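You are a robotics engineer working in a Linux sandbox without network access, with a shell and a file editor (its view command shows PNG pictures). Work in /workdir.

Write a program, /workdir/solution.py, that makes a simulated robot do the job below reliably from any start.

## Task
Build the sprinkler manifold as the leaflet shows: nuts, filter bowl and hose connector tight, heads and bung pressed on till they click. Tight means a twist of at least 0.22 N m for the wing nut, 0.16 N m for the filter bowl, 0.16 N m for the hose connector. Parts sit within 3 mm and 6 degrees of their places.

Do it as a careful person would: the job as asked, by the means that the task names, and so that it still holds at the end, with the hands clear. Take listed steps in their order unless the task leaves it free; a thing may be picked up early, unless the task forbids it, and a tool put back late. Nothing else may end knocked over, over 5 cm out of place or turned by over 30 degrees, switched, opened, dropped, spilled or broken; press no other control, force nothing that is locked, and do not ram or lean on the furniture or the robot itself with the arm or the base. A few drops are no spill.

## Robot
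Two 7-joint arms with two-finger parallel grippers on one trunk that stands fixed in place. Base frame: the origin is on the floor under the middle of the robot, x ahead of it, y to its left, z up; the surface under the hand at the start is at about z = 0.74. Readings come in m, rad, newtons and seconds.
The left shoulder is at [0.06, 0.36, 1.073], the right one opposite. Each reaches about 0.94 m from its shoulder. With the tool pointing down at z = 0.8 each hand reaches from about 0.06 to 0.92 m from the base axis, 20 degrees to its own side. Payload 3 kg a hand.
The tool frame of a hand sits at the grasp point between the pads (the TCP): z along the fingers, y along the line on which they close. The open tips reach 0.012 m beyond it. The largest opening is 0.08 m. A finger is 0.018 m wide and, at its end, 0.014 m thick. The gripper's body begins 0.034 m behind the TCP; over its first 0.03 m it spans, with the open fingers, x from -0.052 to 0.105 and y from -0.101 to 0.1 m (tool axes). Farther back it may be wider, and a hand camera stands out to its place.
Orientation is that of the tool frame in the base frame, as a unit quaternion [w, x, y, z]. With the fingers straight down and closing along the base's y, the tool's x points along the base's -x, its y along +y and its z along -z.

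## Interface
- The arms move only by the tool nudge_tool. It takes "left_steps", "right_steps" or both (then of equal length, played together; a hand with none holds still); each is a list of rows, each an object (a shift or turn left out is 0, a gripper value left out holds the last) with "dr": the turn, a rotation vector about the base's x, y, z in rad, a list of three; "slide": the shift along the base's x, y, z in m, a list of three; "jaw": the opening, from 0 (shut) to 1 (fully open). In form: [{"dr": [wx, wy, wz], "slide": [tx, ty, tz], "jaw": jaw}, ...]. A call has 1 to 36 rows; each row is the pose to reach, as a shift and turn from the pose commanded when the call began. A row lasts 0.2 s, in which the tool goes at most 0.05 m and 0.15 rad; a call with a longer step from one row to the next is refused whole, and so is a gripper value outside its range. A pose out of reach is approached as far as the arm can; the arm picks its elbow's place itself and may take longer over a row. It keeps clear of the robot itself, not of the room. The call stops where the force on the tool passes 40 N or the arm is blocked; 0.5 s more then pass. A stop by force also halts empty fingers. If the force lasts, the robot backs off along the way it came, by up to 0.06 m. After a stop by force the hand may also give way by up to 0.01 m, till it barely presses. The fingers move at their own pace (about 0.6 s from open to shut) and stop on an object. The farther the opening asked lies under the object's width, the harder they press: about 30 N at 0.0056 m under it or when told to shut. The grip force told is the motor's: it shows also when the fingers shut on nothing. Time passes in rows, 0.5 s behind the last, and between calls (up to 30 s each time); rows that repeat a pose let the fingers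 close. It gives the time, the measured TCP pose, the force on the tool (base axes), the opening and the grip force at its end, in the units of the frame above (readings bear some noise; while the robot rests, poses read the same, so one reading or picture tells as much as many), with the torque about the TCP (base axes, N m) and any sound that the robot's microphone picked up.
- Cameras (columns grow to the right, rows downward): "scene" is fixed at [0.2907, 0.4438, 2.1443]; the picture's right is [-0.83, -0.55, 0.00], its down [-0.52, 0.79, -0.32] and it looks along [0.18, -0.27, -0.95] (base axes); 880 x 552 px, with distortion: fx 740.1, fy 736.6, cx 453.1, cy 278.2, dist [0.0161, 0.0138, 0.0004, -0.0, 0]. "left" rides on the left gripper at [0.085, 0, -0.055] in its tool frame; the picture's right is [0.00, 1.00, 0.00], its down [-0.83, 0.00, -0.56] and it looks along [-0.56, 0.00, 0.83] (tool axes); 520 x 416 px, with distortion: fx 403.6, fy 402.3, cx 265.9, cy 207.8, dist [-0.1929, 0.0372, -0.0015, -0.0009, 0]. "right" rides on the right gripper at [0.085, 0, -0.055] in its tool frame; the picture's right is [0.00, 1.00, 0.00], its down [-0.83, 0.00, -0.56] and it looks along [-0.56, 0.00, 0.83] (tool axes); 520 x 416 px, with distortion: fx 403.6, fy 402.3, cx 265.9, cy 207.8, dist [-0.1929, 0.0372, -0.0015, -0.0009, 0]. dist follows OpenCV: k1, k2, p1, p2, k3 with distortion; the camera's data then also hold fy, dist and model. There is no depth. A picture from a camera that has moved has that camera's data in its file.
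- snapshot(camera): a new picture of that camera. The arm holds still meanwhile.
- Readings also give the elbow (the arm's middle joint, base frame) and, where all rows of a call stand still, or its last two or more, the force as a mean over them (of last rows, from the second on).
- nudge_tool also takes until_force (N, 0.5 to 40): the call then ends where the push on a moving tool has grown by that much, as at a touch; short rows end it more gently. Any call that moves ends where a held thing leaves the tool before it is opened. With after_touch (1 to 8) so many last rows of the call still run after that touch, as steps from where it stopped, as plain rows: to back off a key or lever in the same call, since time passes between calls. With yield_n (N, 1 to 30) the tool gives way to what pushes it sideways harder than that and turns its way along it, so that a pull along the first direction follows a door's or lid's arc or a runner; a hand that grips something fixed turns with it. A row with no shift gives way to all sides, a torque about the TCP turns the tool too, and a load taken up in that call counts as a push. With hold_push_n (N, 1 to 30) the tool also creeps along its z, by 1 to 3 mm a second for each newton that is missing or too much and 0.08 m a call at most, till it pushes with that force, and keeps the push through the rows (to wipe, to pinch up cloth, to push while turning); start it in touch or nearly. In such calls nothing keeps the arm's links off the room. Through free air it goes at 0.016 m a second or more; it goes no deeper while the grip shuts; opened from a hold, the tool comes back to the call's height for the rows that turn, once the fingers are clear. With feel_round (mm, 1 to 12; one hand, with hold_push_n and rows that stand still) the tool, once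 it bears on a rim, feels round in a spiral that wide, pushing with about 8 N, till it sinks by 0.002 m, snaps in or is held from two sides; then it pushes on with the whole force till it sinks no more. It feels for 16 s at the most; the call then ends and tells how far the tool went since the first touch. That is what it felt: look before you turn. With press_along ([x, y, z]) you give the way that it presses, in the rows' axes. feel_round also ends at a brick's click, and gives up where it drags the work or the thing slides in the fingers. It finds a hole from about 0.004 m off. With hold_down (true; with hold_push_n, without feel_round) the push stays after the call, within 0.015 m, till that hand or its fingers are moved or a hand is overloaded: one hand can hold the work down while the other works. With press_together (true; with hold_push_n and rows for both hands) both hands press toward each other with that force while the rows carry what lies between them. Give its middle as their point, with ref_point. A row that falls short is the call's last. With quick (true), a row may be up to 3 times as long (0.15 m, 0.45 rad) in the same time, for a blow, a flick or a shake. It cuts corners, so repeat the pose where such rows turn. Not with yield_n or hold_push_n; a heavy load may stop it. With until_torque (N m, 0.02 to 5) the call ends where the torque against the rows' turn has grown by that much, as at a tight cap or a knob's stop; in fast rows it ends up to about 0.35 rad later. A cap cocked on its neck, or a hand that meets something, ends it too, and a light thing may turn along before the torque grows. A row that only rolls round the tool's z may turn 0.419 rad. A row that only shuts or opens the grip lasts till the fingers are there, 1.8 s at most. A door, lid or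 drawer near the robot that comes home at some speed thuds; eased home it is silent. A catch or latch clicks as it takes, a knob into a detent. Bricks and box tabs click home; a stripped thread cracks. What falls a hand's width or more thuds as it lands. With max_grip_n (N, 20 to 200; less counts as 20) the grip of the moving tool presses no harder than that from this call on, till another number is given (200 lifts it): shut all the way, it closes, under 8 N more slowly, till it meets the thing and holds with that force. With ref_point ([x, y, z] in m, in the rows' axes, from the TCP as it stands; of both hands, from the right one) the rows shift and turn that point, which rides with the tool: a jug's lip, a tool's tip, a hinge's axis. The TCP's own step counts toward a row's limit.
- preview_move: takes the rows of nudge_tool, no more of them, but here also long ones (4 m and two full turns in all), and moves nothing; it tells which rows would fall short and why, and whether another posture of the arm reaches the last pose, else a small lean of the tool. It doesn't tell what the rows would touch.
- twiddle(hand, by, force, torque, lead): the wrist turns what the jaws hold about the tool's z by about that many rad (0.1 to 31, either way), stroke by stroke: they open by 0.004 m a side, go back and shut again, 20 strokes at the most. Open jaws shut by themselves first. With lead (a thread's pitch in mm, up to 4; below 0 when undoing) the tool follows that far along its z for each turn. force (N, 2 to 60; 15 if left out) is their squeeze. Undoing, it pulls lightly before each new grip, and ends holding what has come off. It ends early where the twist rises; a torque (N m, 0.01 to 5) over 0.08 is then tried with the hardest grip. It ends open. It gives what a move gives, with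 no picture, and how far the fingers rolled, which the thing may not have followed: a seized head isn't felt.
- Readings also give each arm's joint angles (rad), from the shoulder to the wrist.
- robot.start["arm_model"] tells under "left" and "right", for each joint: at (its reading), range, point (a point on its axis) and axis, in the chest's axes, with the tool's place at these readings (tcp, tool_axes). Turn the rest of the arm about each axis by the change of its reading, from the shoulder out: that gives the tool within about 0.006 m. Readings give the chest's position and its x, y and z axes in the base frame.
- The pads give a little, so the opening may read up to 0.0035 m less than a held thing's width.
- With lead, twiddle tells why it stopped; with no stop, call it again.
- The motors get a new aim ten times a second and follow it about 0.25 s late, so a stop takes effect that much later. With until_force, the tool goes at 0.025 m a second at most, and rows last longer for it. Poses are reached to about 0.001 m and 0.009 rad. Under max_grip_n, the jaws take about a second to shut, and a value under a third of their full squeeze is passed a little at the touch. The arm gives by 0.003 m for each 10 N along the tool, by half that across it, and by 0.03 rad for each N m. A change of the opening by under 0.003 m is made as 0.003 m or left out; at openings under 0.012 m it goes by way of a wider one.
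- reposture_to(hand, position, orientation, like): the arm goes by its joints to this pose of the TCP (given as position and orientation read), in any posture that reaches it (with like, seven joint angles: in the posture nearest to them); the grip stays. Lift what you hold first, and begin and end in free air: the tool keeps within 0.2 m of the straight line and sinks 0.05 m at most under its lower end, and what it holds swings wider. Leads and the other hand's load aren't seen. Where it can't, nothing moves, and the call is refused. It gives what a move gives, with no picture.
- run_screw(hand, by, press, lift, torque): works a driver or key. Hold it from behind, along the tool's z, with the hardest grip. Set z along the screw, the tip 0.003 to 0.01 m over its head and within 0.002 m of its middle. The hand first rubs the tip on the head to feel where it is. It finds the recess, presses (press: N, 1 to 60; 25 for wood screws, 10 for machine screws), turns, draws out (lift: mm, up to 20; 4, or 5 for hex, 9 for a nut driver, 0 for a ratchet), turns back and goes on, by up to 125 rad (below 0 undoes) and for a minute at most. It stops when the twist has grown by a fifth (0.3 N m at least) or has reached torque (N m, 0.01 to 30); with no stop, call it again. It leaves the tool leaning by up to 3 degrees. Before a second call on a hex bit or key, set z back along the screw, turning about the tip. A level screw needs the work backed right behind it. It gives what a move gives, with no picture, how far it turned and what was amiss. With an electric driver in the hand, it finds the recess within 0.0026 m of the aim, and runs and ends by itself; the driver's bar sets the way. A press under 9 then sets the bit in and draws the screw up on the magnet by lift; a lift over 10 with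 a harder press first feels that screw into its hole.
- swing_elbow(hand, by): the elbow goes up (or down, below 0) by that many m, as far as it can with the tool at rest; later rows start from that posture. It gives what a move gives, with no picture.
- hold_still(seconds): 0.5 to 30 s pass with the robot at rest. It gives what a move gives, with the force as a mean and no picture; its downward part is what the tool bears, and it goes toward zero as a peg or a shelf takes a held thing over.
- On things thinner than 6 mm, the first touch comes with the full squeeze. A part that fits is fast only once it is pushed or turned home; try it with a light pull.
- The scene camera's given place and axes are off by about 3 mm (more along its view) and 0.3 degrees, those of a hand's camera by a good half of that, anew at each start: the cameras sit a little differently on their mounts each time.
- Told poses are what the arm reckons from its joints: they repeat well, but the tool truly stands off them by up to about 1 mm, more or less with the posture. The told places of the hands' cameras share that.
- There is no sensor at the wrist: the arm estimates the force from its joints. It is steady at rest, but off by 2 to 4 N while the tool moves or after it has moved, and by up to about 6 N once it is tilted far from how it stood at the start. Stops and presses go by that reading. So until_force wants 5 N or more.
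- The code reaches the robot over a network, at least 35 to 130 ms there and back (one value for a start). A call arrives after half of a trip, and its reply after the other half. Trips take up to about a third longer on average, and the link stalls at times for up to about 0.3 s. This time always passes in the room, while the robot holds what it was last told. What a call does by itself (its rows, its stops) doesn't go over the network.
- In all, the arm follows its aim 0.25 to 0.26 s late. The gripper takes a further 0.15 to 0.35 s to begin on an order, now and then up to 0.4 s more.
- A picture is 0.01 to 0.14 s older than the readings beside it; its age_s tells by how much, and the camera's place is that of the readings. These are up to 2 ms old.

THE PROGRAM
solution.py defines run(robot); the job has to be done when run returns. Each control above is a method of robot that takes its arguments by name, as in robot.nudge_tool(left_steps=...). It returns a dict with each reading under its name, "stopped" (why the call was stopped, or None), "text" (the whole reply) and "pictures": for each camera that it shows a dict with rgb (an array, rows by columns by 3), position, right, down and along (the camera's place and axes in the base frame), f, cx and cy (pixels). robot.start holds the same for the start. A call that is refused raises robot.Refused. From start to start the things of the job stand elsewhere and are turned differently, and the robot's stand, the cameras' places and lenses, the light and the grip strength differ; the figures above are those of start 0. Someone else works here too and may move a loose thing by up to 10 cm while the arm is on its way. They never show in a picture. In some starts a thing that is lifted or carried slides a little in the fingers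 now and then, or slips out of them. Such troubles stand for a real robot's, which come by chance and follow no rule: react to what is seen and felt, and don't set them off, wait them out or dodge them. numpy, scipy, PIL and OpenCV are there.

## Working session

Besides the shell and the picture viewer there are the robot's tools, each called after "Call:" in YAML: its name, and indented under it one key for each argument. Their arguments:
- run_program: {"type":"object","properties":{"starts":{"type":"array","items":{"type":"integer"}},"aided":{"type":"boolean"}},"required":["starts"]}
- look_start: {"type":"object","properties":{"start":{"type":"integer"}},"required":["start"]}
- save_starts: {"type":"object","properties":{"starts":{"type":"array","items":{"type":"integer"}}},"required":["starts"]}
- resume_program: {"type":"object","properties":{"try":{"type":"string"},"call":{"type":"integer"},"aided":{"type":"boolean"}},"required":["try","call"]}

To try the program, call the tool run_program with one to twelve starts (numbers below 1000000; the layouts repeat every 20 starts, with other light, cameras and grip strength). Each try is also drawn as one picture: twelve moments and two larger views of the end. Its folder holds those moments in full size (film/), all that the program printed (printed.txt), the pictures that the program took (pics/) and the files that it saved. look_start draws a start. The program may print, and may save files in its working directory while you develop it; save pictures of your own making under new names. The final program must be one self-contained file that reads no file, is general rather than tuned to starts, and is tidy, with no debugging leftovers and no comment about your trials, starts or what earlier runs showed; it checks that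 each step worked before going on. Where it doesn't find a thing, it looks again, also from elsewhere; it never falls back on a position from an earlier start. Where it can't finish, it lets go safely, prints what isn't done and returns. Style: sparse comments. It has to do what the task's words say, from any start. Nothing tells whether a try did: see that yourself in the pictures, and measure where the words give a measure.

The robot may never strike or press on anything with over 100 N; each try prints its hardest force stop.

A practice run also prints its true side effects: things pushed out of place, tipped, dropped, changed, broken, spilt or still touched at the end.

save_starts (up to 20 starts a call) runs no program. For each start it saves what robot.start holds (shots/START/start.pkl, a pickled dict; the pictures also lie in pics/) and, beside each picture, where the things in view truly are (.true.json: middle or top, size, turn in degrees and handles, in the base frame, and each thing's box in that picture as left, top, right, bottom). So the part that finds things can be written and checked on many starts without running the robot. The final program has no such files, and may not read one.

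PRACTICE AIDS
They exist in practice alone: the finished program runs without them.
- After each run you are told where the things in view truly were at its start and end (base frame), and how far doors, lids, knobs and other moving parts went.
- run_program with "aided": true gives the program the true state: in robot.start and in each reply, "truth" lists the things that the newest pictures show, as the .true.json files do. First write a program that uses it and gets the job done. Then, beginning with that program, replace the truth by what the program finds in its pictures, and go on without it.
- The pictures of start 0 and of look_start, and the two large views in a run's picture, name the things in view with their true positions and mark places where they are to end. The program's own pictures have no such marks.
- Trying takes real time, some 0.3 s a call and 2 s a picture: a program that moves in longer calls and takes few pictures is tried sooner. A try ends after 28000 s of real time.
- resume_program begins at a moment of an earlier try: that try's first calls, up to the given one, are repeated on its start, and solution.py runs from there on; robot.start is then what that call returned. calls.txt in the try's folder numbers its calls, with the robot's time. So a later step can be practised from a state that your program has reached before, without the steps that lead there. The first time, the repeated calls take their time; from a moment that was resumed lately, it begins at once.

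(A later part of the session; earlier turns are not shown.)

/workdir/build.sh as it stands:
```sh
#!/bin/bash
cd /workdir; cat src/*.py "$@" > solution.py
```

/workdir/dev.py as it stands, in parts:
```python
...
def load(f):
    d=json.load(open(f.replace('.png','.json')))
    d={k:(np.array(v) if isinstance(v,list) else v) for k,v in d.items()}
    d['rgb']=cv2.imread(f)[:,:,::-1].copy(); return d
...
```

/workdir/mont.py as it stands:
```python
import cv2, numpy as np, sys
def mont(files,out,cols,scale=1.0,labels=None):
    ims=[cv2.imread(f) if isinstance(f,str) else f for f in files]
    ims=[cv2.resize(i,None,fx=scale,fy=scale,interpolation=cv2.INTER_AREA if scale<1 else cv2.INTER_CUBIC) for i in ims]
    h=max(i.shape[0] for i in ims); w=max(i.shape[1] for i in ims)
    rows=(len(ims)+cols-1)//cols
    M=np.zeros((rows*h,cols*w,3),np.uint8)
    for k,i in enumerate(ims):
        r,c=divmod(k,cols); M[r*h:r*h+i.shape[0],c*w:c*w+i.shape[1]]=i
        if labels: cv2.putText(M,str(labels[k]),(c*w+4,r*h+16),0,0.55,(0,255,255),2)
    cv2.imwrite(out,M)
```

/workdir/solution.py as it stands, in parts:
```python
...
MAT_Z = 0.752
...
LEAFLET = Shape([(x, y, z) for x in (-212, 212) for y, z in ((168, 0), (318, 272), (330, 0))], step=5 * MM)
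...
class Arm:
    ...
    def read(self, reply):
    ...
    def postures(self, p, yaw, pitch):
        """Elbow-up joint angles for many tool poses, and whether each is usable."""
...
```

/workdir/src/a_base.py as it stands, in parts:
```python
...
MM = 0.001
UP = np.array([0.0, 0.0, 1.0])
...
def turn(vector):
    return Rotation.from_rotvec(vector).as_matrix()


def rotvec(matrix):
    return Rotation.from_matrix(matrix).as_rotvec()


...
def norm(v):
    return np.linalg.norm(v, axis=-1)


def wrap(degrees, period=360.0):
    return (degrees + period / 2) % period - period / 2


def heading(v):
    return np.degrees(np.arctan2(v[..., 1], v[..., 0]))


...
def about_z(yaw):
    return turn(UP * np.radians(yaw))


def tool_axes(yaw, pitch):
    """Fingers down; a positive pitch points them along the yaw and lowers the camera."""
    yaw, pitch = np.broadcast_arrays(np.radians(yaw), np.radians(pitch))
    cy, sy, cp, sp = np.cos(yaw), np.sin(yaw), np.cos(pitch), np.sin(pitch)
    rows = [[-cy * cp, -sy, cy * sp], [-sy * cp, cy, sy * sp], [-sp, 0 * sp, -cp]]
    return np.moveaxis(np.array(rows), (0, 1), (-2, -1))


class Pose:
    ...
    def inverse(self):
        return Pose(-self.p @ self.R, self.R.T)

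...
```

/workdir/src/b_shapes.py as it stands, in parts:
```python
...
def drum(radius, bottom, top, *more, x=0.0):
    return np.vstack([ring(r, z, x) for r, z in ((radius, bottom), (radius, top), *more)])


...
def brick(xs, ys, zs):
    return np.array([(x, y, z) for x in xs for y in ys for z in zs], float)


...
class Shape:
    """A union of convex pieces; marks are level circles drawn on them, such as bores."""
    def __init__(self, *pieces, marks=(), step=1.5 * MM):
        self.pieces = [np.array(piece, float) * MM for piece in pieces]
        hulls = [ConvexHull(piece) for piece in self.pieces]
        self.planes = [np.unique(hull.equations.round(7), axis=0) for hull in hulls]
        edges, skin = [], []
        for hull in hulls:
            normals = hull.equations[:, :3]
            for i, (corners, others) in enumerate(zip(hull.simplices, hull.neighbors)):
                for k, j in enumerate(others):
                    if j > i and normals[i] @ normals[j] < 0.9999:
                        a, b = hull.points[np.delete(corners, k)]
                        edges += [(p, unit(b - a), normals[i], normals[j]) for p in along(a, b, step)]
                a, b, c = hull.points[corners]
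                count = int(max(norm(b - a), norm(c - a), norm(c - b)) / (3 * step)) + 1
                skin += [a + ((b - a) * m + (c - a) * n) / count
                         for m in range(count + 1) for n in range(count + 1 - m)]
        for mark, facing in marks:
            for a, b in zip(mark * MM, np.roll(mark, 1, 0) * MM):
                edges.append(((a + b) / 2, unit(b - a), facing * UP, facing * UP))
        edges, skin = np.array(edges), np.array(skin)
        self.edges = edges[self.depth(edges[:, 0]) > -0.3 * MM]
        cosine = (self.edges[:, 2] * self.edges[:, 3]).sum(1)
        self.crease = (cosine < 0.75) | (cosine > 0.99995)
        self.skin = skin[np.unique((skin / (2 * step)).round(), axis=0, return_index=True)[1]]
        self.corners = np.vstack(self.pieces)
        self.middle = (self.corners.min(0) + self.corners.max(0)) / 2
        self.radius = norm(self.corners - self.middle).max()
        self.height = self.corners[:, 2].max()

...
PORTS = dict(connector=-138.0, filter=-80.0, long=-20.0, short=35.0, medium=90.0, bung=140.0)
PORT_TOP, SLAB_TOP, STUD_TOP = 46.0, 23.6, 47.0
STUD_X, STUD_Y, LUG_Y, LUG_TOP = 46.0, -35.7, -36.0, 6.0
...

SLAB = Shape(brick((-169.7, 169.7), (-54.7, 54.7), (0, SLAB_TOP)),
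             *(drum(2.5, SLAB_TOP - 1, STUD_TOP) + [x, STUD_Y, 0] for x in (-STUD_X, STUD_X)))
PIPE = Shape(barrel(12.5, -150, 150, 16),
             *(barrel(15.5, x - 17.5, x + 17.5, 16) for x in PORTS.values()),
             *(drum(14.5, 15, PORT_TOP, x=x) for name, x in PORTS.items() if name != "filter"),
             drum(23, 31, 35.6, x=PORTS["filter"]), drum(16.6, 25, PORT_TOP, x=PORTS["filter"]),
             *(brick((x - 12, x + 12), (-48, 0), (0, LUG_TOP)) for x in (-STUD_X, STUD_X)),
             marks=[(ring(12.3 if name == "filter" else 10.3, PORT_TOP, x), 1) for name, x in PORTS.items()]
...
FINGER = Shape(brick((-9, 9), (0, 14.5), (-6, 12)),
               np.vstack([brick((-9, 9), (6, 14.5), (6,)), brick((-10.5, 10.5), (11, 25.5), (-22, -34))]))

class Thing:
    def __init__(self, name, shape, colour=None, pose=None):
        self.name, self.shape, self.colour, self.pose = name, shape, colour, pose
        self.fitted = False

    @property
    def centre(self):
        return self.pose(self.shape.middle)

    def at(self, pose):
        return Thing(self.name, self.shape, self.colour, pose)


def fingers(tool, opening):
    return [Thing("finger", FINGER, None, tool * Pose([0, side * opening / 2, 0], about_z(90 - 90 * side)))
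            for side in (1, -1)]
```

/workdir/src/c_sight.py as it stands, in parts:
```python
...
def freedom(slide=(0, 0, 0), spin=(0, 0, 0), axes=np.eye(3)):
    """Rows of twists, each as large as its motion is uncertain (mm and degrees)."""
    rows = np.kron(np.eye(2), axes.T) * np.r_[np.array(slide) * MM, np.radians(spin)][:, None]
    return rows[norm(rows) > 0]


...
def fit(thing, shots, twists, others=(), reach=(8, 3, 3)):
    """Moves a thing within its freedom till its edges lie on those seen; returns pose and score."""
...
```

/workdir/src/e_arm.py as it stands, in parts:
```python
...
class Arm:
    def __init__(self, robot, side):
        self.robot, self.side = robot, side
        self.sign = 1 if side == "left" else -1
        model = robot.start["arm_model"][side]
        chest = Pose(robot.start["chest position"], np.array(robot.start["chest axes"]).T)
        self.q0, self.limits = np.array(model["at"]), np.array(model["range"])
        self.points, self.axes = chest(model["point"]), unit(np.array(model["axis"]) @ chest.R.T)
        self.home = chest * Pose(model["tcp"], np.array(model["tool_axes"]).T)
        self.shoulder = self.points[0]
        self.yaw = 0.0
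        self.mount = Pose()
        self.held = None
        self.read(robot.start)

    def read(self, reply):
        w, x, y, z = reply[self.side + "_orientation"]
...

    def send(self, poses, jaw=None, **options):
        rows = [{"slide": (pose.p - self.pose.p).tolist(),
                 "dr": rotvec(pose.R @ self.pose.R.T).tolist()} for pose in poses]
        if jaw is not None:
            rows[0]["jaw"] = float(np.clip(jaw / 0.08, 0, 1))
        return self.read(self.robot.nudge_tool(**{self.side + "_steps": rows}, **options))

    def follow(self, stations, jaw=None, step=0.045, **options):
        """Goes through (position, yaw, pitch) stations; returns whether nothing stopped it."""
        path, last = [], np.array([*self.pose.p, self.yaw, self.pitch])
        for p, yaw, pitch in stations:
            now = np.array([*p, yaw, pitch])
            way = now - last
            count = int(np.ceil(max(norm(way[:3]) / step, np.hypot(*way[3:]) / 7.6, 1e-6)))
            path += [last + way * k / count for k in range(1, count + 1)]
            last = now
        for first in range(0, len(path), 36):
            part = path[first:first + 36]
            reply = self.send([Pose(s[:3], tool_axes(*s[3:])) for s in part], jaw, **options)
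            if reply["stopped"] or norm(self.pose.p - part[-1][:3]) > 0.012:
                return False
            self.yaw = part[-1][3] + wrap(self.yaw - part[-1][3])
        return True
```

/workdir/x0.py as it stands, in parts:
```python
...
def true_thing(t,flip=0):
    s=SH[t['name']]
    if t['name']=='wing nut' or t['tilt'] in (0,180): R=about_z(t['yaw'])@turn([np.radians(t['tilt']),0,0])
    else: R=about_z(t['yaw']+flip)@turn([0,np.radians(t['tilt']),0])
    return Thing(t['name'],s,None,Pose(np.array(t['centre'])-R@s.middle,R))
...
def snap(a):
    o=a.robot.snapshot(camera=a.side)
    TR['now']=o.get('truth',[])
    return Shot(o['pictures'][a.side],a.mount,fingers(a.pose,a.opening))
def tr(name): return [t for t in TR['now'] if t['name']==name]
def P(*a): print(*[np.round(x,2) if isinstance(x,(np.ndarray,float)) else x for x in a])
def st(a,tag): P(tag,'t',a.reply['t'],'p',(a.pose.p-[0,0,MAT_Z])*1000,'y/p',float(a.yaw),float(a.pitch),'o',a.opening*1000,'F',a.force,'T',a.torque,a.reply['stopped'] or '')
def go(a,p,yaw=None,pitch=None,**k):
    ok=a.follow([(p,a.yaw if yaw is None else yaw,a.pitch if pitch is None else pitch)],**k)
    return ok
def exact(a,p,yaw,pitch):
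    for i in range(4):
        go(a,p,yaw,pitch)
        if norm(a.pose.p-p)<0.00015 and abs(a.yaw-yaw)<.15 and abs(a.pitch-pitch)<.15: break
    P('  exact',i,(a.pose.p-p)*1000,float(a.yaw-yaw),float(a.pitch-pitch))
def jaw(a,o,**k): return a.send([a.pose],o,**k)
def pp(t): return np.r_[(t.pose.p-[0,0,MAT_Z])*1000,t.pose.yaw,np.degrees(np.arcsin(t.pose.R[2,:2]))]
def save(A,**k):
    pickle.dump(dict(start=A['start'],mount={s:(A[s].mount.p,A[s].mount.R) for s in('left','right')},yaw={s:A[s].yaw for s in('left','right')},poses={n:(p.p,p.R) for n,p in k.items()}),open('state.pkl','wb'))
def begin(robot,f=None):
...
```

Call:
run_program:
  starts: [3]
  aided: true

```text
start 3: the program ran to its end; ended at 54 s after 45 calls; force stops 0; side effects: none; picture: runs/010_start3/film.png
truly, at the start (base frame, m): manifold pipe middle [0.5, 0.001, 0.775], turned -95.0 degrees; rubber grommet middle [0.45, -0.403, 0.763], turned -4.0 degrees; long riser middle [0.655, -0.308, 0.818], turned -95.0 degrees; rubber grommet middle [0.427, -0.283, 0.763], turned -141.0 degrees; short riser middle [0.609, -0.33, 0.792], turned -18.0 degrees; rubber grommet middle [0.519, -0.45, 0.763], turned -9.0 degrees; medium riser middle [0.661, -0.249, 0.808], turned -95.0 degrees; filter screen middle [0.604, 0.317, 0.779], turned 92.0 degrees; wing nut middle [0.568, 0.244, 0.759], turned -169.0 degrees; wing nut middle [0.484, 0.299, 0.759], turned 69.0 degrees; red sprinkler head middle [0.595, -0.376, 0.765], turned 173.0 degrees; green sprinkler head middle [0.423, -0.357, 0.765], turned -102.0 degrees; blue sprinkler head middle [0.701, -0.443, 0.765], turned -123.0 degrees; filter bowl middle [0.698, 0.404, 0.773], turned -138.0 degrees; hose connector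 middle [0.527, 0.364, 0.768], turned 47.0 degrees; flushing bung middle [0.538, 0.202, 0.765], turned -119.0 degrees
truly, at the end (base frame, m): manifold pipe middle [0.635, -0.012, 0.8], turned -95.0 degrees; rubber grommet middle [0.45, -0.403, 0.763], turned -4.0 degrees; long riser middle [0.655, -0.308, 0.818], turned -95.0 degrees; rubber grommet middle [0.427, -0.283, 0.763], turned -141.0 degrees; short riser middle [0.609, -0.33, 0.792], turned -18.0 degrees; rubber grommet middle [0.519, -0.45, 0.763], turned -9.0 degrees; medium riser middle [0.661, -0.249, 0.808], turned -95.0 degrees; filter screen middle [0.604, 0.317, 0.779], turned 92.0 degrees; wing nut middle [0.568, 0.244, 0.759], turned -169.0 degrees; wing nut middle [0.484, 0.299, 0.759], turned 69.0 degrees; red sprinkler head middle [0.595, -0.376, 0.765], turned 173.0 degrees; green sprinkler head middle [0.423, -0.357, 0.765], turned -102.0 degrees; blue sprinkler head middle [0.701, -0.443, 0.765], turned -123.0 degrees; filter bowl middle [0.698, 0.404, 0.773], turned -138.0 degrees; hose connector middle [0.527, 0.364, 0.768], turned 47.0 degrees; flushing bung middle [0.538, 0.202, 0.765], turned -119.0 degrees
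2, 1.6, 0.1]
right_mean force: [-1.36, 1.53, 0.21]
right_ft_torque: [-0.19, -0.09, 0.03]
right_opening: 0.0799
right_gripper_force: 0.0
right_joint angles: [0.077, -0.326, -0.255, 2.334, -0.093, 1.129, -0.122]
right_elbow: [0.0359, -0.3831, 1.398]
left joints allow a turn about the tool's z of: [4.887, -2.094]
chest position: [-0.0002, 0.0001, 1.0729]
chest axes: [[1.0, 0.0, 0.0], [0.0, 1.0, 0.0], [0.0, 0.0, 1.0]]
inhand 0.62 [ 5.1119e+02  2.0300e+00  3.2000e-01 -9.4780e+01 -2.2000e-01 -2.5000e-01] [  1.13 -19.55  44.91]
up t 40.9 p [514.3  21.  114.5] y/p -5.27 0.23 o 28.8 F [ 0.2  0.7 -1.7] T [ 0.15 -0.1   0.06] 
inhand 0.69 [ 5.1197e+02  1.4500e+00  7.0050e+01 -9.4920e+01 -1.5000e-01  5.0000e-02] [  0.7  -19.69  44.44]
  exact 3 [-0.37 -0.02 -0.33] -0.08 -0.1
inhand 0.65 [ 6.4633e+02 -1.1110e+01  5.7870e+01 -9.4960e+01  7.0000e-02 -5.1000e-01] [  0.93 -19.4   44.85]
slab 0.69 [647.2  -11.27   0.   -95.07   0.     0.  ]
  exact 3 [ 0.59 -0.47  0.  ] 0.11 -0.11
inhand 0.64 [ 6.4765e+02 -1.2110e+01  5.1060e+01 -9.4990e+01 -1.3000e-01 -3.8000e-01] [  0.99 -19.79  45.15]
lowered t 51.5 p [650.4   8.   70.2] y/p -5.16 -0.11 o 28.8 F [-0.1  1.3 -1.2] T [-0.02 -0.17  0.01] stopped in row 11 (left hand): the force on the tool changed by as much as was asked; the commanded pose now lies on the row's line, as far along as the tool got
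t: 51.5
left_position: [0.6504, 0.008, 0.8222]
left_orientation: [-0.001, 0.045, 0.999, 0.0]
left_force: [-0.1, 1.3, -1.2]
left_ft_torque: [-0.02, -0.17, 0.01]
left_opening: 0.0288
left_gripper_force: 44.8
left_joint angles: [0.527, 0.742, 0.012, 1.635, -0.01, 0.764, 0.454]
left_elbow: [0.297, 0.2209, 1.2499]
right_position: [0.501, -0.4491, 1.1002]
right_orientation: [-0.001, 0.001, 1.0, -0.001]
right_force: [-1.2, 0.4, 1.2]
right_ft_torque: [-0.08, -0.1, -0.02]
right_opening: 0.0799
right_gripper_force: 0.2
right_joint angles: [0.077, -0.326, -0.255, 2.334, -0.093, 1.129, -0.122]
right_elbow: [0.0359, -0.3831, 1.398]
left joints allow a turn about the tool's z of: [4.538, -2.094]
chest position: [-0.0002, 0.0001, 1.0729]
chest axes: [[1.0, 0.0, 0.0], [0.0, 1.0, 0.0], [0.0, 0.0, 1.0]]
stopped in row 11 (left hand): the force on the tool changed by as much as was asked; the commanded pose now lies on the row's line, as far along as the tool got
inhand 0.6 [ 6.4697e+02 -1.1360e+01  2.5550e+01 -9.4960e+01 -1.1000e-01 -8.3000e-01] [  1.58 -19.58  44.66]
pipe 0.64 [ 6.4693e+02 -1.1770e+01  2.5340e+01 -9.5090e+01 -1.1000e-01 -8.3000e-01]
```

```bash
cd /workdir && head -c 1500 runs/010_start3/printed.txt; ls runs/010_start3/pics/*.png; cat > show.py <<'E'
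import sys,glob,cv2
from mont import mont
d=sorted(glob.glob('runs/%s*'%sys.argv[1]))[0]
f=[x for x in sorted(glob.glob(d+'/pics/*.png')) if '/000_' not in x]
sel=eval('f[%s]'%sys.argv[2]) if ':' in sys.argv[2] else [f[int(i)] for i in sys.argv[2].split(',')]
cols=int(sys.argv[3]) if len(sys.argv)>3 else 3; sc=float(sys.argv[4]) if len(sys.argv)>4 else 1
print(len(f))
mont([cv2.imread(x)[::-1,::-1].copy() if 'scene' not in x else cv2.imread(x) for x in sel],'v/a.png',cols,sc,[x.split('/')[-1][:-4] for x in sel])
E
./py show.py 010 -6:
```

```text
/workdir/runs/010_start3 True
0.71 [ 1.93 -0.29 -2.15] [512.15   0.83   0.   -94.92   0.     0.  ] [646.41 -10.61   0.   -95.     0.     0.  ]
0.65 [ 0.83 -0.83  4.27] [512.46   0.64   0.   -95.11   0.     0.  ] [647.01 -11.35   0.   -95.08   0.     0.  ]
  exact 3 [ 0.06 -0.06 -0.4 ] -0.16 -0.01
pipe 0.62 [512.6    0.77   0.   -95.14   0.     0.  ]
  exact 3 [0.1  0.71 0.5 ] -0.16 0.24
down t 38.5 p [514.5  21.4  45.5] y/p -5.27 0.24 o 38.4 F [ 1.1  0.1 -0.4] T [ 0.09  0.   -0.05] 
grip t 39.7 p [513.9  21.5  45.2] y/p -5.16 0.23 o 28.8 F [-0.2  0.4  0.6] T [ 0.57 -0.15 -0.02] 
t: 39.7
left_position: [0.5139, 0.0215, 0.7972]
left_orientation: [0.002, 0.045, 0.999, -0.001]
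left_force: [-0.2, 0.4, 0.6]
left_mean force: [0.88, -0.26, -0.3]
left_ft_torque: [0.57, -0.15, -0.02]
left_opening: 0.0288
left_gripper_force: 44.8
left_joint angles: [0.618, 0.517, 0.021, 2.149, -0.023, 0.471, 0.565]
left_elbow: [0.2451, 0.227, 1.307]
right_position: [0.5009, -0.449, 1.1002]
right_orientation: [-0.001, 0.001, 1.0, -0.001]
right_force: [-1.2, 1.6, 0.1]
right_mean force: [-1.36, 1.53, 0.21]
right_ft_torque: [-0.19, -0.09, 0.03]
right_opening: 0.0799
right_gripper_force: 0.0
right_joint angles: [0.077, -0.326, -0.255, 2.334, -0.093, 1.129, -0.122]
right_elbow: [0.0359, -0.3831, 1.398]
left joints allow a turn about the tool's z of: [4.887, -2.094]
chest position: [-0.0002, 0.0001, 1.0729]
chest axes: [[1.0, 0.0, 0.0], [0.0, 1.0, 0.0], [0.0, 0.0, 1.0]]
inhand 0.62 [ 5.1119e+02  2.0300e+00  3.runs/010_start3/pics/000_left.png
runs/010_start3/pics/000_right.png
runs/010_start3/pics/000_scene.png
runs/010_start3/pics/002_left.png
runs/010_start3/pics/006_right.png
runs/010_start3/pics/008_right.png
runs/010_start3/pics/011_right.png
runs/010_start3/pics/015_left.png
runs/010_start3/pics/018_left.png
runs/010_start3/pics/020_left.png
runs/010_start3/pics/027_left.png
runs/010_start3/pics/034_left.png
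runs/010_start3/pics/036_left.png
runs/010_start3/pics/042_left.png
runs/010_start3/pics/048_left.png
runs/010_start3/pics/050_left.png
runs/010_start3/pics/054_left.png
14
```

View /workdir/v/a.png

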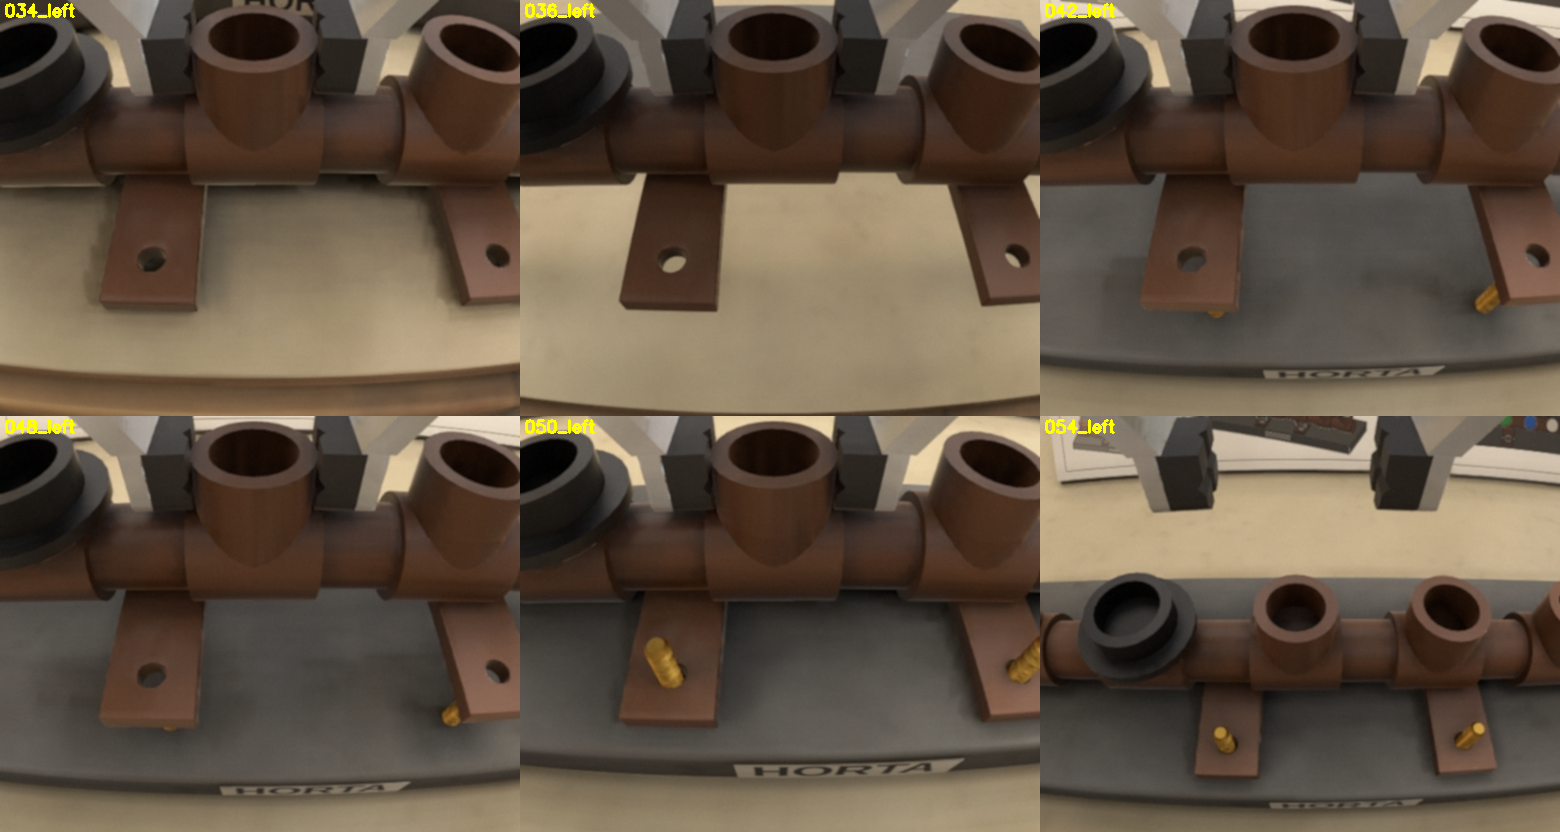

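```bash
cd /workdir && tail -3 runs/010_start3/calls.txt | cut -c1-200; cat >> x0.py <<'E'
def extra(a):
    t=a.reply['text'].split('chest axes')[-1].split('\n',1)
    if len(t)>1: print('   >>',t[1][:400])
def find_lying(a,name,near,shot):
    t=min(tr(name),key=lambda t:norm(np.array(t['centre'][:2])-near)); best=None
    for flip in (0,180):
        th=true_thing(dict(t,yaw=t['yaw']+flip))
        th.pose,sc=fit(th,[shot],freedom((2,2,0),(0,0,4))); P(name,flip,sc,th.centre*1000,th.pose.axis)
        if best is None or sc>best[0]: best=(sc,th)
    return best[1]
E
cat > x2.py <<'E'
def run(robot):
    A,S=begin(robot,'/workdir/runs/010_start3/state.pkl'); a=A['left']
    pipe=Thing('pipe',PIPE,None,S['pipe']); slab=Thing('slab',SLAB,None,S['slab'])
    go(a,[0.568,0.244,0.88],0,0,jaw=0.046); go(a,[0.568,0.244,0.82])
    nut=find_lying(a,'wing nut',[0.568,0.244],snap(a))
    h=heading(nut.pose.axis)
    if abs(wrap(h-20))<abs(wrap(h+180-20)) : yaw,p0,p1,c=wrap(h),-51,39,[-5,0,6.9]
    else: yaw,p0,p1,c=wrap(h+180),32,-58,[3.5,0,7.5]
    P(yaw,p0)
    c=np.array(c)*MM
    g=nut.pose([0,0,0.0145])-tool_axes(yaw,p0)@c
    go(a,g+UP*0.05,yaw,p0); exact(a,g+UP*0.02,yaw,p0); snap(a)
    go(a,g,step=0.01); st(a,'down'); snap(a)
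    jaw(a,0,max_grip_n=30); st(a,'grip'); snap(a)
    rel=a.pose.inverse()*nut.pose
    go(a,g+UP*0.04); st(a,'up'); s=snap(a)
    nut.pose=a.pose*rel; nut.pose,sc=fit(nut,[s],freedom((1.5,1,1.5),(2,5,2),a.pose.R)); r2=a.pose.inverse()*nut.pose; P(sc,(r2.p-rel.p)*1000,np.degrees(rotvec(r2.R@rel.R.T)))
    spot=slab.pose([0,-0.15,0])
    g=spot-tool_axes(0,p1)@rel.p
    go(a,g+UP*0.04,0,p1); exact(a,g+UP*0.01,0,p1); snap(a)
    go(a,g-UP*0.003,step=0.002,until_force=5); st(a,'set'); P((a.pose*rel).p*1000); snap(a)
    jaw(a,0.046); go(a,a.pose.p+UP*0.05); go(a,spot+UP*0.07,0,0); s=snap(a); print(tr('wing nut'))
    nut.pose=Pose(spot,about_z(90)); nut.pose,sc=fit(nut,[s],freedom((3,3,0),(0,0,5))); P(sc,pp(nut))
    save(A,pipe=pipe.pose,slab=slab.pose,nut=nut.pose)
E
./build.sh x0.py x2.py
```

```text
43 52.9 s nudge_tool
44 53.9 s nudge_tool
45 53.9 s snapshot
```

Call:
resume_program:
  try: "010_start3"
  call: 45
  aided: true

```text
start 3: the program ran to its end; ended at 88 s after 29 calls; force stops 1, the hardest at 56 N; side effects: none; picture: runs/011_start3/film.png
truly, at the start (base frame, m): manifold pipe middle [0.5, 0.001, 0.775], turned -95.0 degrees; rubber grommet middle [0.45, -0.403, 0.763], turned -4.0 degrees; long riser middle [0.655, -0.308, 0.818], turned -95.0 degrees; rubber grommet middle [0.427, -0.283, 0.763], turned -141.0 degrees; short riser middle [0.609, -0.33, 0.792], turned -18.0 degrees; rubber grommet middle [0.519, -0.45, 0.763], turned -9.0 degrees; medium riser middle [0.661, -0.249, 0.808], turned -95.0 degrees; filter screen middle [0.604, 0.317, 0.779], turned 92.0 degrees; wing nut middle [0.568, 0.244, 0.759], turned -169.0 degrees; wing nut middle [0.484, 0.299, 0.759], turned 69.0 degrees; red sprinkler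 head middle [0.595, -0.376, 0.765], turned 173.0 degrees; green sprinkler head middle [0.423, -0.357, 0.765], turned -102.0 degrees; blue sprinkler head middle [0.701, -0.443, 0.765], turned -123.0 degrees; filter bowl middle [0.698, 0.404, 0.773], turned -138.0 degrees; hose connector middle [0.527, 0.364, 0.768], turned 47.0 degrees; flushing bung middle [0.538, 0.202, 0.765], turned -119.0 degrees
truly, at the end (base frame, m): manifold pipe middle [0.635, -0.012, 0.8], turned -95.0 degrees; rubber grommet middle [0.45, -0.403, 0.763], turned -4.0 degrees; long riser middle [0.655, -0.308, 0.818], turned -95.0 degrees; rubber grommet middle [0.427, -0.283, 0.763], turned -141.0 degrees; short riser middle [0.609, -0.33, 0.792], turned -18.0 degrees; rubber grommet middle [0.519, -0.45, 0.763], turned -9.0 degrees; medium riser middle [0.661, -0.249, 0.808], turned -95.0 degrees; filter screen middle [0.604, 0.318, 0.779], turned 92.0 degrees; wing nut middle [0.568, 0.244, 0.759], turned -169.0 degrees; wing nut middle [0.484, 0.299, 0.759], turned 69.0 degrees; red sprinkler head middle [0.595, -0.376, 0.765], turned 173.0 degrees; green sprinkler head middle [0.423, -0.357, 0.765], turned -102.0 degrees; blue sprinkler head middle [0.701, -0.443, 0.765], turned -123.0 degrees; hose connector middle [0.527, 0.364, 0.768], turned 47.0 degrees; flushing bung middle [0.538, 0.202, 0.765], turned -119.0 degrees; mounting slab middle [0.647, -0.011, 0.775], turned -95.0 degrees
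wing nut 0 0.66 [568.25 244.12 759.  ] [-0.2   0.98  0.  ]
wing nut 180 0.27 [567.82 246.03 759.  ] [ 0.15 -0.99  0.  ]
101.28 -51
  exact 3 [0.54 0.1  1.47] 0.07 0.39
down t 68.8 p [570.3 250.9  32. ] y/p 100.85 -48.83 o 45.6 F [ 0.3 -1.1 -1.4] T [ 0.07  0.05 -0.02] stopped in row 3 (left hand): the force on the tool passed its limit at 56 N (the readings are from after the stop); the commanded pose is now the measured one
grip t 71.3 p [570.5 250.4  33.4] y/p 100.54 -49.52 o 0.0 F [ 2.3 -1.1  1.7] T [ 0.3 -0.1 -0.2] 
up t 72.2 p [566.3 251.7  54.9] y/p 101.04 -49.91 o 0.0 F [ 1.1 -0.1 -0.7] T [ 0.08 -0.09 -0.27] 
0.0 [0. 0. 0.] [-0.  0. -0.]
  exact 3 [-0.22 -0.07 -0.53] -0.11 -0.1
set t 83.6 p [471.9  -2.8  15.3] y/p -0.11 38.79 o 0.0 F [-0.2  0.6  1.6] T [ 0.22  0.03 -0.12] stopped in row 7 (left hand): the force on the tool changed by as much as was asked; the commanded pose now lies on the row's line, as far along as the tool got
[497.72   1.28 751.17]
[{'name': 'wing nut', 'centre': [0.568, 0.244, 0.759], 'size': [0.034, 0.015, 0.019], 'yaw': -169.0, 'tilt': 90, 'foot_top_z': [0.752, 0.767]}, {'name': 'wing nut', 'centre': [0.484, 0.299, 0.759], 'size': [0.034, 0.015, 0.019], 'yaw': 69.0, 'tilt': 90, 'foot_top_z': [0.752, 0.767]}]
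0.05 [495.7    2.3    0.    89.95   0.     0.  ]
```

```bash
cd /workdir
cat > x2.py <<'E'
def run(robot):
    A,S=begin(robot,'/workdir/runs/010_start3/state.pkl'); a=A['left']
    go(a,[0.7,0.1,0.92],0,0)
    for ax in (0,1,2):
        p0=a.pose.p.copy(); out=[]
        for s in [1]*6+[-1]*10:
            d=np.zeros(3); d[ax]=s*0.0003
            a.read(robot.nudge_tool(left_steps=[{'slide':d.tolist()}])); out.append((a.pose.p-p0)[ax]*1000)
        P(ax,np.array(out),(a.pose.p-p0)*1000)
    p0=a.pose.p.copy()
    for i in range(5):
        a.read(robot.hold_still(seconds=1)); P((a.pose.p-p0)*1000)
    for i in range(6):
        s=1 if i%2 else -1
        a.read(robot.nudge_tool(left_steps=[{'slide':[0,0,s*0.005*k]} for k in range(1,5)])); P((a.pose.p-p0)*1000,float(a.yaw),float(a.pitch))
        a.read(robot.hold_still(seconds=1)); P('  ',(a.pose.p-p0)*1000,float(a.yaw),float(a.pitch))
    for rows in ([{'slide':[0.02,0,0]}],[{'slide':[0.05,0,0]},{'slide':[0.25,0,0]}],[{'slide':[-0.4,0,0.1],'dr':[0,1.4,0]}]):
        r=robot.preview_move(left_steps=rows); print({k:v for k,v in r.items() if k!='truth'})
E
./build.sh x0.py x2.py
```

```text
(no output)
```

Call:
resume_program:
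  try: "010_start3"
  call: 45

```text
start 3: the program ran to its end; ended at 122 s after 71 calls; force stops 0; side effects: none; picture: runs/012_start3/film.png
truly, at the start (base frame, m): manifold pipe middle [0.5, 0.001, 0.775], turned -95.0 degrees; rubber grommet middle [0.45, -0.403, 0.763], turned -4.0 degrees; long riser middle [0.655, -0.308, 0.818], turned -95.0 degrees; rubber grommet middle [0.427, -0.283, 0.763], turned -141.0 degrees; short riser middle [0.609, -0.33, 0.792], turned -18.0 degrees; rubber grommet middle [0.519, -0.45, 0.763], turned -9.0 degrees; medium riser middle [0.661, -0.249, 0.808], turned -95.0 degrees; filter screen middle [0.604, 0.317, 0.779], turned 92.0 degrees; wing nut middle [0.568, 0.244, 0.759], turned -169.0 degrees; wing nut middle [0.484, 0.299, 0.759], turned 69.0 degrees; red sprinkler head middle [0.595, -0.376, 0.765], turned 173.0 degrees; green sprinkler head middle [0.423, -0.357, 0.765], turned -102.0 degrees; blue sprinkler head middle [0.701, -0.443, 0.765], turned -123.0 degrees; filter bowl middle [0.698, 0.404, 0.773], turned -138.0 degrees; hose connector middle [0.527, 0.364, 0.768], turned 47.0 degrees; flushing bung middle [0.538, 0.202, 0.765], turned -119.0 degrees
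truly, at the end (base frame, m): manifold pipe middle [0.635, -0.012, 0.8], turned -95.0 degrees; rubber grommet middle [0.45, -0.403, 0.763], turned -4.0 degrees; long riser middle [0.655, -0.308, 0.818], turned -95.0 degrees; rubber grommet middle [0.427, -0.283, 0.763], turned -141.0 degrees; short riser middle [0.609, -0.33, 0.792], turned -18.0 degrees; rubber grommet middle [0.519, -0.45, 0.763], turned -9.0 degrees; medium riser middle [0.661, -0.249, 0.808], turned -95.0 degrees; filter screen middle [0.604, 0.317, 0.779], turned 92.0 degrees; wing nut middle [0.568, 0.244, 0.759], turned -169.0 degrees; wing nut middle [0.484, 0.299, 0.759], turned 69.0 degrees; red sprinkler head middle [0.595, -0.376, 0.765], turned 173.0 degrees; green sprinkler head middle [0.423, -0.357, 0.765], turned -102.0 degrees; blue sprinkler head middle [0.701, -0.443, 0.765], turned -123.0 degrees; filter bowl middle [0.698, 0.404, 0.773], turned -138.0 degrees; hose connector middle [0.527, 0.364, 0.768], turned 47.0 degrees; flushing bung middle [0.538, 0.202, 0.765], turned -119.0 degrees
0 [ 0.1  0.1  0.1  0.9  0.8  1.8  1.8  1.1  1.1  0.   0.1  0.  -0.5 -0.4
 -1.6 -1.5] [-1.5  0.7 -1.2]
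1 [ 0.   0.   0.   0.9  0.8  1.5  1.4  1.4  0.5 -0.1  0.  -0.1 -0.1 -0.8
 -1.7 -1.6] [ 0.3 -1.6  0.1]
2 [ 0.   1.2  1.   1.   2.   1.8  1.9  1.9  0.9  1.1  1.1  0.   0.2  0.2
 -0.9 -0.7] [ 0.   0.3 -0.7]
[0. 0. 0.]
[0. 0. 0.]
[0. 0. 0.]
[0. 0. 0.]
[0. 0. 0.]
[  0.1  -0.2 -19.7] 0.0 -0.0
   [  0.1  -0.2 -19.7] 0.0 -0.0
[ 0.  -0.1 -0.1] 0.0 0.11
   [-0.1 -0.1 -0.4] 0.0 -0.0
[ -0.1   0.  -20.2] 0.0 -0.0
   [ -0.1   0.  -19.9] 0.0 -0.0
[-0.3 -0.2 -1. ] 0.0 -0.0
   [-0.3 -0.3 -0.5] 0.0 -0.0
[  0.1   0.1 -20. ] 0.0 -0.0
   [  0.    0.1 -20.2] 0.0 -0.0
[-0.2  0.  -0.1] 0.0 0.11
   [-0.3  0.  -0.2] 0.0 -0.0
{'stopped': None, 'text': 'every row is in reach', 'every row is in reach': '', 'pictures': {}}
{'stopped': None, 'text': 'left hand would fall short: row 2 (row 2: the arm is stretched; short by 0.126 m and 0.0 rad; no clear posture reaches the last pose from here)', 'left hand would fall short': 'row 2 (row 2: the arm is stretched; short by 0.126 m and 0.0 rad; no clear posture reaches the last pose from here)', 'pictures': {}}
{'stopped': None, 'text': 'every row is in reach', 'every row is in reach': '', 'pictures': {}}
```

```bash
cd /workdir
python3 - <<'E'
s=open('src/b_shapes.py').read()
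s=s.replace("46.0, 23.6, 47.0","46.0, 25.0, 47.0")
s=s.replace("SLAB = Shape(brick((-169.7, 169.7), (-54.7, 54.7), (0, SLAB_TOP)),","SLAB = Shape(brick((-169.7, 169.7), (-54.7, 54.7), (0, SLAB_TOP - 1.4)),")
s=s.replace("drum(2.5, SLAB_TOP - 1, STUD_TOP)","drum(2.5, SLAB_TOP - 2, STUD_TOP)")
s=s.replace("""        self.skin = skin[np.unique((skin / (2 * step)).round(), axis=0, return_index=True)[1]]
        self.corners = np.vstack(self.pieces)
""","""        self.corners = np.vstack(self.pieces)
        self.skin = np.vstack([points[np.unique((points / cell).round(), axis=0, return_index=True)[1]]
                               for points, cell in ((skin, 3 * step), (self.corners, 2 * MM))])
""")
s=s.replace("""

class Thing:""","""HAND = Shape(np.vstack([brick((-21, 21), (-102, 102), (-34,)), brick((-32, 32), (-102, 102), (-95,))]),
             brick((-53, -28), (-18, 18), (-46, -82)),
             (brick((-13, 13), (-13, 13), (-13, 13)) @ turn([0, -0.594, 0]).T + [92, 0, -65]),
             np.vstack([brick((22, 32), (-6, 6), (-88,)), brick((85, 95), (-6, 6), (-60,)), brick((85,), (0,), (-75,))]),
             drum(46, -95, -160), step=2 * MM)
MAT = Shape(brick((-450, 450), (-206, 370), (-12, 0)), step=8 * MM)
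TABLE = Shape(brick((-900, 900), (-222, 600), (-40, -12)), step=50 * MM)


class Thing:""")
open('src/b_shapes.py','w').write(s)
E
cat > src/d_room.py <<'E'


# ---------------------------------------------------------------- room for the hand

class Relief:
    """Heights of things round a place, widened by each of some margins."""

    def __init__(self, things, centre, half=0.24, cell=MM, margins=(1, 2, 3, 5, 8)):
        self.origin, self.cell = np.array(centre[:2]) - half, cell
        count = int(2 * half / cell)
        top = np.zeros((count, count), np.float32)
        for thing in things:
            for piece, planes in zip(thing.shape.pieces, thing.shape.planes):
                cells = (thing.pose(piece)[:, :2] - self.origin) / cell
                (i, j), (k, m) = np.clip([cells.min(0) - 1, cells.max(0) + 2], 0, count).astype(int)
                xy = np.stack(np.mgrid[i:k, j:m], -1) * cell + self.origin
                normals = planes[:, :3] @ thing.pose.R.T
                side = xy @ normals[:, :2].T + planes[:, 3] - normals @ thing.pose.p - norm(normals[:, :2]) * cell / 2
                rise = np.where(np.abs(normals[:, 2]) < 1e-6, 1e-6, normals[:, 2])
                upper, lower = (-side / rise)[..., rise > 0].min(-1), (-side / rise)[..., rise < 0].max(-1)
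                top[i:k, j:m] = np.maximum(top[i:k, j:m], np.where(upper >= lower, upper, 0))
        self.tops = {}
        for margin in margins:
            width = 2 * round(margin * MM / cell) + 1
            self.tops[margin] = cv2.dilate(top, cv2.getStructuringElement(cv2.MORPH_ELLIPSE, (width, width)))

    def gaps(self, points, margin):
        cells = ((points[..., :2] - self.origin) / self.cell + 0.5).astype(int).clip(0, len(self.tops[margin]) - 1)
        return points[..., 2] - self.tops[margin][cells[..., 0], cells[..., 1]]

    def room(self, points, rise):
        """For each cloud of points the widest margin it keeps sideways; rise is the share kept below."""
        room, left = np.zeros(len(points)), np.arange(len(points))
        for margin in self.tops:
            left = left[self.gaps(points[left], margin).min(1) > (0.6 + rise * margin) * MM]
            room[left] = margin
        return room


def placed(points, p, R):
    return (points.astype(np.float32) @ R.transpose(0, 2, 1).astype(np.float32)) + p[:, None].astype(np.float32)


def finger_skin(opening):
    return np.vstack([finger.pose(FINGER.skin) for finger in fingers(Pose(), opening)])


def pad_point(pitch, rise):
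    """The middle of a pad at a height over its lowest corner, in the tool frame."""
    sin, cos = np.sin(np.radians(abs(pitch))) + 1e-6, np.cos(np.radians(pitch))
    rise = min(rise / MM, 9 * (sin + cos))
    inset = (min(18, rise / sin) + max(0, (rise - 18 * cos) / sin)) / 2
    return np.array([np.copysign(9 - inset, pitch) if inset < 9 else 0, 0, 12 - (rise - inset * sin) / cos]) * MM
E
python3 - <<'E'
s=open('/workdir/src/e_arm.py').read()
s=s.replace("""        self.read(robot.start)
""","""        self.read(robot.start)
        self.aim, self.doubt = self.pose, 1.0
""")
a=s.index("    def send("); b=s.index("    def follow(")
s=s[:a]+'''    def send(self, poses, jaw=None, **options):
        """Rows count from the commanded pose, which is tracked here and corrected by the readings."""
        rows = [{"slide": (pose.p - self.aim.p).tolist(), "dr": rotvec(pose.R @ self.aim.R.T).tolist()} for pose in poses]
        if jaw is not None:
            rows[0]["jaw"] = float(np.clip(jaw / 0.08, 0, 1))
        reply = self.read(self.robot.nudge_tool(**{self.side + "_steps": rows}, **options))
        goal = poses[-1]
        if reply["stopped"] or "hold_push_n" in options or "yield_n" in options or norm(self.pose.p - goal.p) > 0.012:
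            self.aim, self.doubt = self.pose, 1.0
        else:
            share = self.doubt / (self.doubt + 1) if self.free else 0
            self.doubt = self.doubt * (1 - share) + 0.03
            self.aim = Pose(goal.p + share * (self.pose.p - goal.p), turn(share * rotvec(self.pose.R @ goal.R.T)) @ goal.R)
        return reply

'''+s[b:]
s=s.replace("        self.held = None\n","        self.held = None\n        self.free = True\n")
s=s.replace("step=0.045","step=0.04").replace("/ 7.6,","/ 7.2,")
open('/workdir/src/e_arm.py','w').write(s)
E
cat >> x0.py <<'E'
def exact(a,p,yaw,pitch):
    go(a,p,yaw,pitch)
    P('  exact',(a.pose.p-p)*1000,float(a.yaw-yaw),float(a.pitch-pitch))
def world(robot,S):
    T=pickle.load(open('/workdir/shots/3/start.pkl','rb'))
    import json
    L=[]
    for f in ('scene','left','right'):
        for t in TRUE3:
            pass
E
ls shots/3 shots/3/pics; python3 -c "
import json;d=json.load(open('/workdir/shots/3/pics/000_scene.true.json'));print(type(d),str(d)[:400])"
```

```text
shots/3:
pics
start.pkl

shots/3/pics:
000_left.json
000_left.png
000_left.true.json
000_right.json
000_right.png
000_right.true.json
000_scene.json
000_scene.png
000_scene.true.json
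<class 'dict'> {'time_s': 0.0, 'things': [{'name': 'manifold pipe', 'centre': [0.5, 0.001, 0.775], 'size': [0.312, 0.071, 0.046], 'yaw': -95.0, 'tilt': 0, 'foot_top_z': [0.752, 0.798], 'box': [303, 249, 442, 367]}, {'name': 'rubber grommet', 'centre': [0.45, -0.403, 0.763], 'size': [0.029, 0.029, 0.023], 'yaw': -4.0, 'tilt': 0, 'foot_top_z': [0.752, 0.775], 'box': [544, 462, 570, 491]}, {'name': 'long riser', 'c
```

```bash
cd /workdir && python3 - <<'E'
s=open('x0.py').read()
s=s[:s.index("def world(robot,S):")]
s+='''def world(S,skip=()):
    T=[]
    for f in ('scene','left','right'):
        for t in pickle.loads(pickle.dumps(__import__('json').load(open('/workdir/shots/3/pics/000_%s.true.json'%f))))['things']:
            if t['name'] not in('manifold pipe','mounting slab')+tuple(skip) and not any(norm(np.array(k['centre'])-t['centre'])<0.01 and k['name']==t['name'] for k in T): T.append(t)
    return [true_thing(t) for t in T]+[Thing('pipe',PIPE,None,S['pipe'])]+[Thing(n,s,None,S['slab']) for n,s in(('slab',SLAB),('mat',MAT),('table',TABLE),('leaflet',LEAFLET))]
def usable(a,W,target,p,yaw,pitch,opening):
    p=np.atleast_2d(p); yaw,pitch=np.broadcast_arrays(np.atleast_1d(yaw),np.atleast_1d(pitch)); R=tool_axes(yaw,pitch)
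    r1=Relief(W,p[0]); r2=Relief(W+target,p[0])
    return np.minimum(r1.room(placed(finger_skin(opening),p,R),0),r2.room(placed(HAND.skin,p,R),0.5))*a.postures(p,yaw,pitch)[1]
def lying_pick(a,W,th,zc,opening,low=0.0013):
    h=heading(th.pose.axis); c=th.pose([0,0,zc]); C=[]
    for yaw,ps in ((h,(-51,-48,-45)),(h+180,(32,35,38,41))):
        for p0 in ps: C.append((c-tool_axes(yaw,p0)@pad_point(p0,c[2]-MAT_Z-low),wrap(yaw+45*a.sign)-45*a.sign,p0))
    r=usable(a,W,[th],*[np.array(x) for x in zip(*C)],opening); P('rooms',r,[round(c[1]) for c in C])
    return C[int(np.argmax(r))] if r.max()>0 else None
'''
open('x0.py','w').write(s)
E
cat > x2.py <<'E'
def run(robot):
    A,S=begin(robot,'/workdir/runs/010_start3/state.pkl'); a=A['left']
    slab=Thing('slab',SLAB,None,S['slab']); W=world(S)
    for xy in ([0.484,0.299],[0.568,0.244]):
        go(a,[*a.pose.p[:2],0.88]); go(a,[*xy,0.88],0,0,jaw=0.044); go(a,[*xy,0.83])
        nut=find_lying(a,'wing nut',xy,snap(a))
        W2=[w for w in W if norm(w.centre-nut.centre)>0.01]
        c=lying_pick(a,W2,nut,0.0145,0.044)
        if c: break
    g,yaw,p0=c; p1=p0-90*np.sign(p0)
    go(a,g+UP*0.08,yaw,p0); exact(a,g+UP*0.02,yaw,p0); snap(a)
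    go(a,g,step=0.01); st(a,'down'); snap(a)
    jaw(a,0,max_grip_n=30); st(a,'grip'); snap(a)
    rel=a.pose.inverse()*nut.pose
    go(a,g+UP*0.08); st(a,'up'); s=snap(a)
    nut.pose=a.pose*rel; nut.pose,sc=fit(nut,[s],freedom((1.5,1,1.5),(2,5,2),a.pose.R)); r2=a.pose.inverse()*nut.pose; P(sc,(r2.p-rel.p)*1000,np.degrees(rotvec(r2.R@rel.R.T)))
    spot=slab.pose([0,-0.15,0]); y1=0 if p1>0 else -170
    g=spot-tool_axes(y1,p1)@rel.p; P(usable(a,W2,[],g,y1,p1,0.044))
    go(a,g+UP*0.08,y1,p1); exact(a,g+UP*0.01,y1,p1); snap(a)
    go(a,g-UP*0.003,step=0.002,until_force=5); st(a,'set'); P((a.pose*rel).p*1000); snap(a)
    jaw(a,0.044); go(a,a.pose.p+UP*0.05); go(a,spot+UP*0.07,0,0); s=snap(a); print(tr('wing nut'))
    nut.pose=Pose(spot,about_z(90)); nut.pose,sc=fit(nut,[s],freedom((3,3,0),(0,0,5))); P(sc,pp(nut))
    save(A,pipe=S['pipe'],slab=slab.pose,nut=nut.pose)
E
./build.sh x0.py x2.py; ./py -c "
import time;t=time.time();exec(open('solution.py').read());print(time.time()-t,len(HAND.skin),len(FINGER.skin))"
```

```text
4.798599481582642 2862 243
```

Call:
resume_program:
  try: "010_start3"
  call: 45
  aided: true

```text
start 3: the program crashed; ended at 56 s after 3 calls; force stops 0; side effects: none; picture: runs/013_start3/film.png
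truly, at the start (base frame, m): manifold pipe middle [0.5, 0.001, 0.775], turned -95.0 degrees; rubber grommet middle [0.45, -0.403, 0.763], turned -4.0 degrees; long riser middle [0.655, -0.308, 0.818], turned -95.0 degrees; rubber grommet middle [0.427, -0.283, 0.763], turned -141.0 degrees; short riser middle [0.609, -0.33, 0.792], turned -18.0 degrees; rubber grommet middle [0.519, -0.45, 0.763], turned -9.0 degrees; medium riser middle [0.661, -0.249, 0.808], turned -95.0 degrees; filter screen middle [0.604, 0.317, 0.779], turned 92.0 degrees; wing nut middle [0.568, 0.244, 0.759], turned -169.0 degrees; wing nut middle [0.484, 0.299, 0.759], turned 69.0 degrees; red sprinkler head middle [0.595, -0.376, 0.765], turned 173.0 degrees; green sprinkler head middle [0.423, -0.357, 0.765], turned -102.0 degrees; blue sprinkler head middle [0.701, -0.443, 0.765], turned -123.0 degrees; filter bowl middle [0.698, 0.404, 0.773], turned -138.0 degrees; hose connector middle [0.527, 0.364, 0.768], turned 47.0 degrees; flushing bung middle [0.538, 0.202, 0.765], turned -119.0 degrees
truly, at the end (base frame, m): manifold pipe middle [0.635, -0.012, 0.8], turned -95.0 degrees; rubber grommet middle [0.45, -0.403, 0.763], turned -4.0 degrees; long riser middle [0.655, -0.308, 0.818], turned -95.0 degrees; rubber grommet middle [0.427, -0.283, 0.763], turned -141.0 degrees; short riser middle [0.609, -0.33, 0.792], turned -18.0 degrees; rubber grommet middle [0.519, -0.45, 0.763], turned -9.0 degrees; medium riser middle [0.661, -0.249, 0.808], turned -95.0 degrees; filter screen middle [0.604, 0.317, 0.779], turned 92.0 degrees; wing nut middle [0.568, 0.244, 0.759], turned -169.0 degrees; wing nut middle [0.484, 0.299, 0.759], turned 69.0 degrees; red sprinkler head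 middle [0.595, -0.376, 0.765], turned 173.0 degrees; green sprinkler head middle [0.423, -0.357, 0.765], turned -102.0 degrees; blue sprinkler head middle [0.701, -0.443, 0.765], turned -123.0 degrees; filter bowl middle [0.698, 0.404, 0.773], turned -138.0 degrees; hose connector middle [0.527, 0.364, 0.768], turned 47.0 degrees; flushing bung middle [0.538, 0.202, 0.765], turned -119.0 degrees
Traceback (most recent call last):
  File "solution.py", line 600, in run
    go(a,[*a.pose.p[:2],0.88]); go(a,[*xy,0.88],0,0,jaw=0.044); go(a,[*xy,0.83])
    ~~^^^^^^^^^^^^^^^^^^^^^^^^
  File "solution.py", line 548, in go
    ok=a.follow([(p,a.yaw if yaw is None else yaw,a.pitch if pitch is None else pitch)],**k)
  File "solution.py", line 523, in follow
    reply = self.send([Pose(s[:3], tool_axes(*s[3:])) for s in part], jaw, **options)
  File "solution.py", line 502, in send
    reply = self.read(self.robot.nudge_tool(**{self.side + "_steps": rows}, **options))
                      ~~~~~~~~~~~~~~~~~~~~~^^^^^^^^^^^^^^^^^^^^^^^^^^^^^^^^^^^^^^^^^^^
Refused: row 1 steps farther than a row can; nothing moved
```

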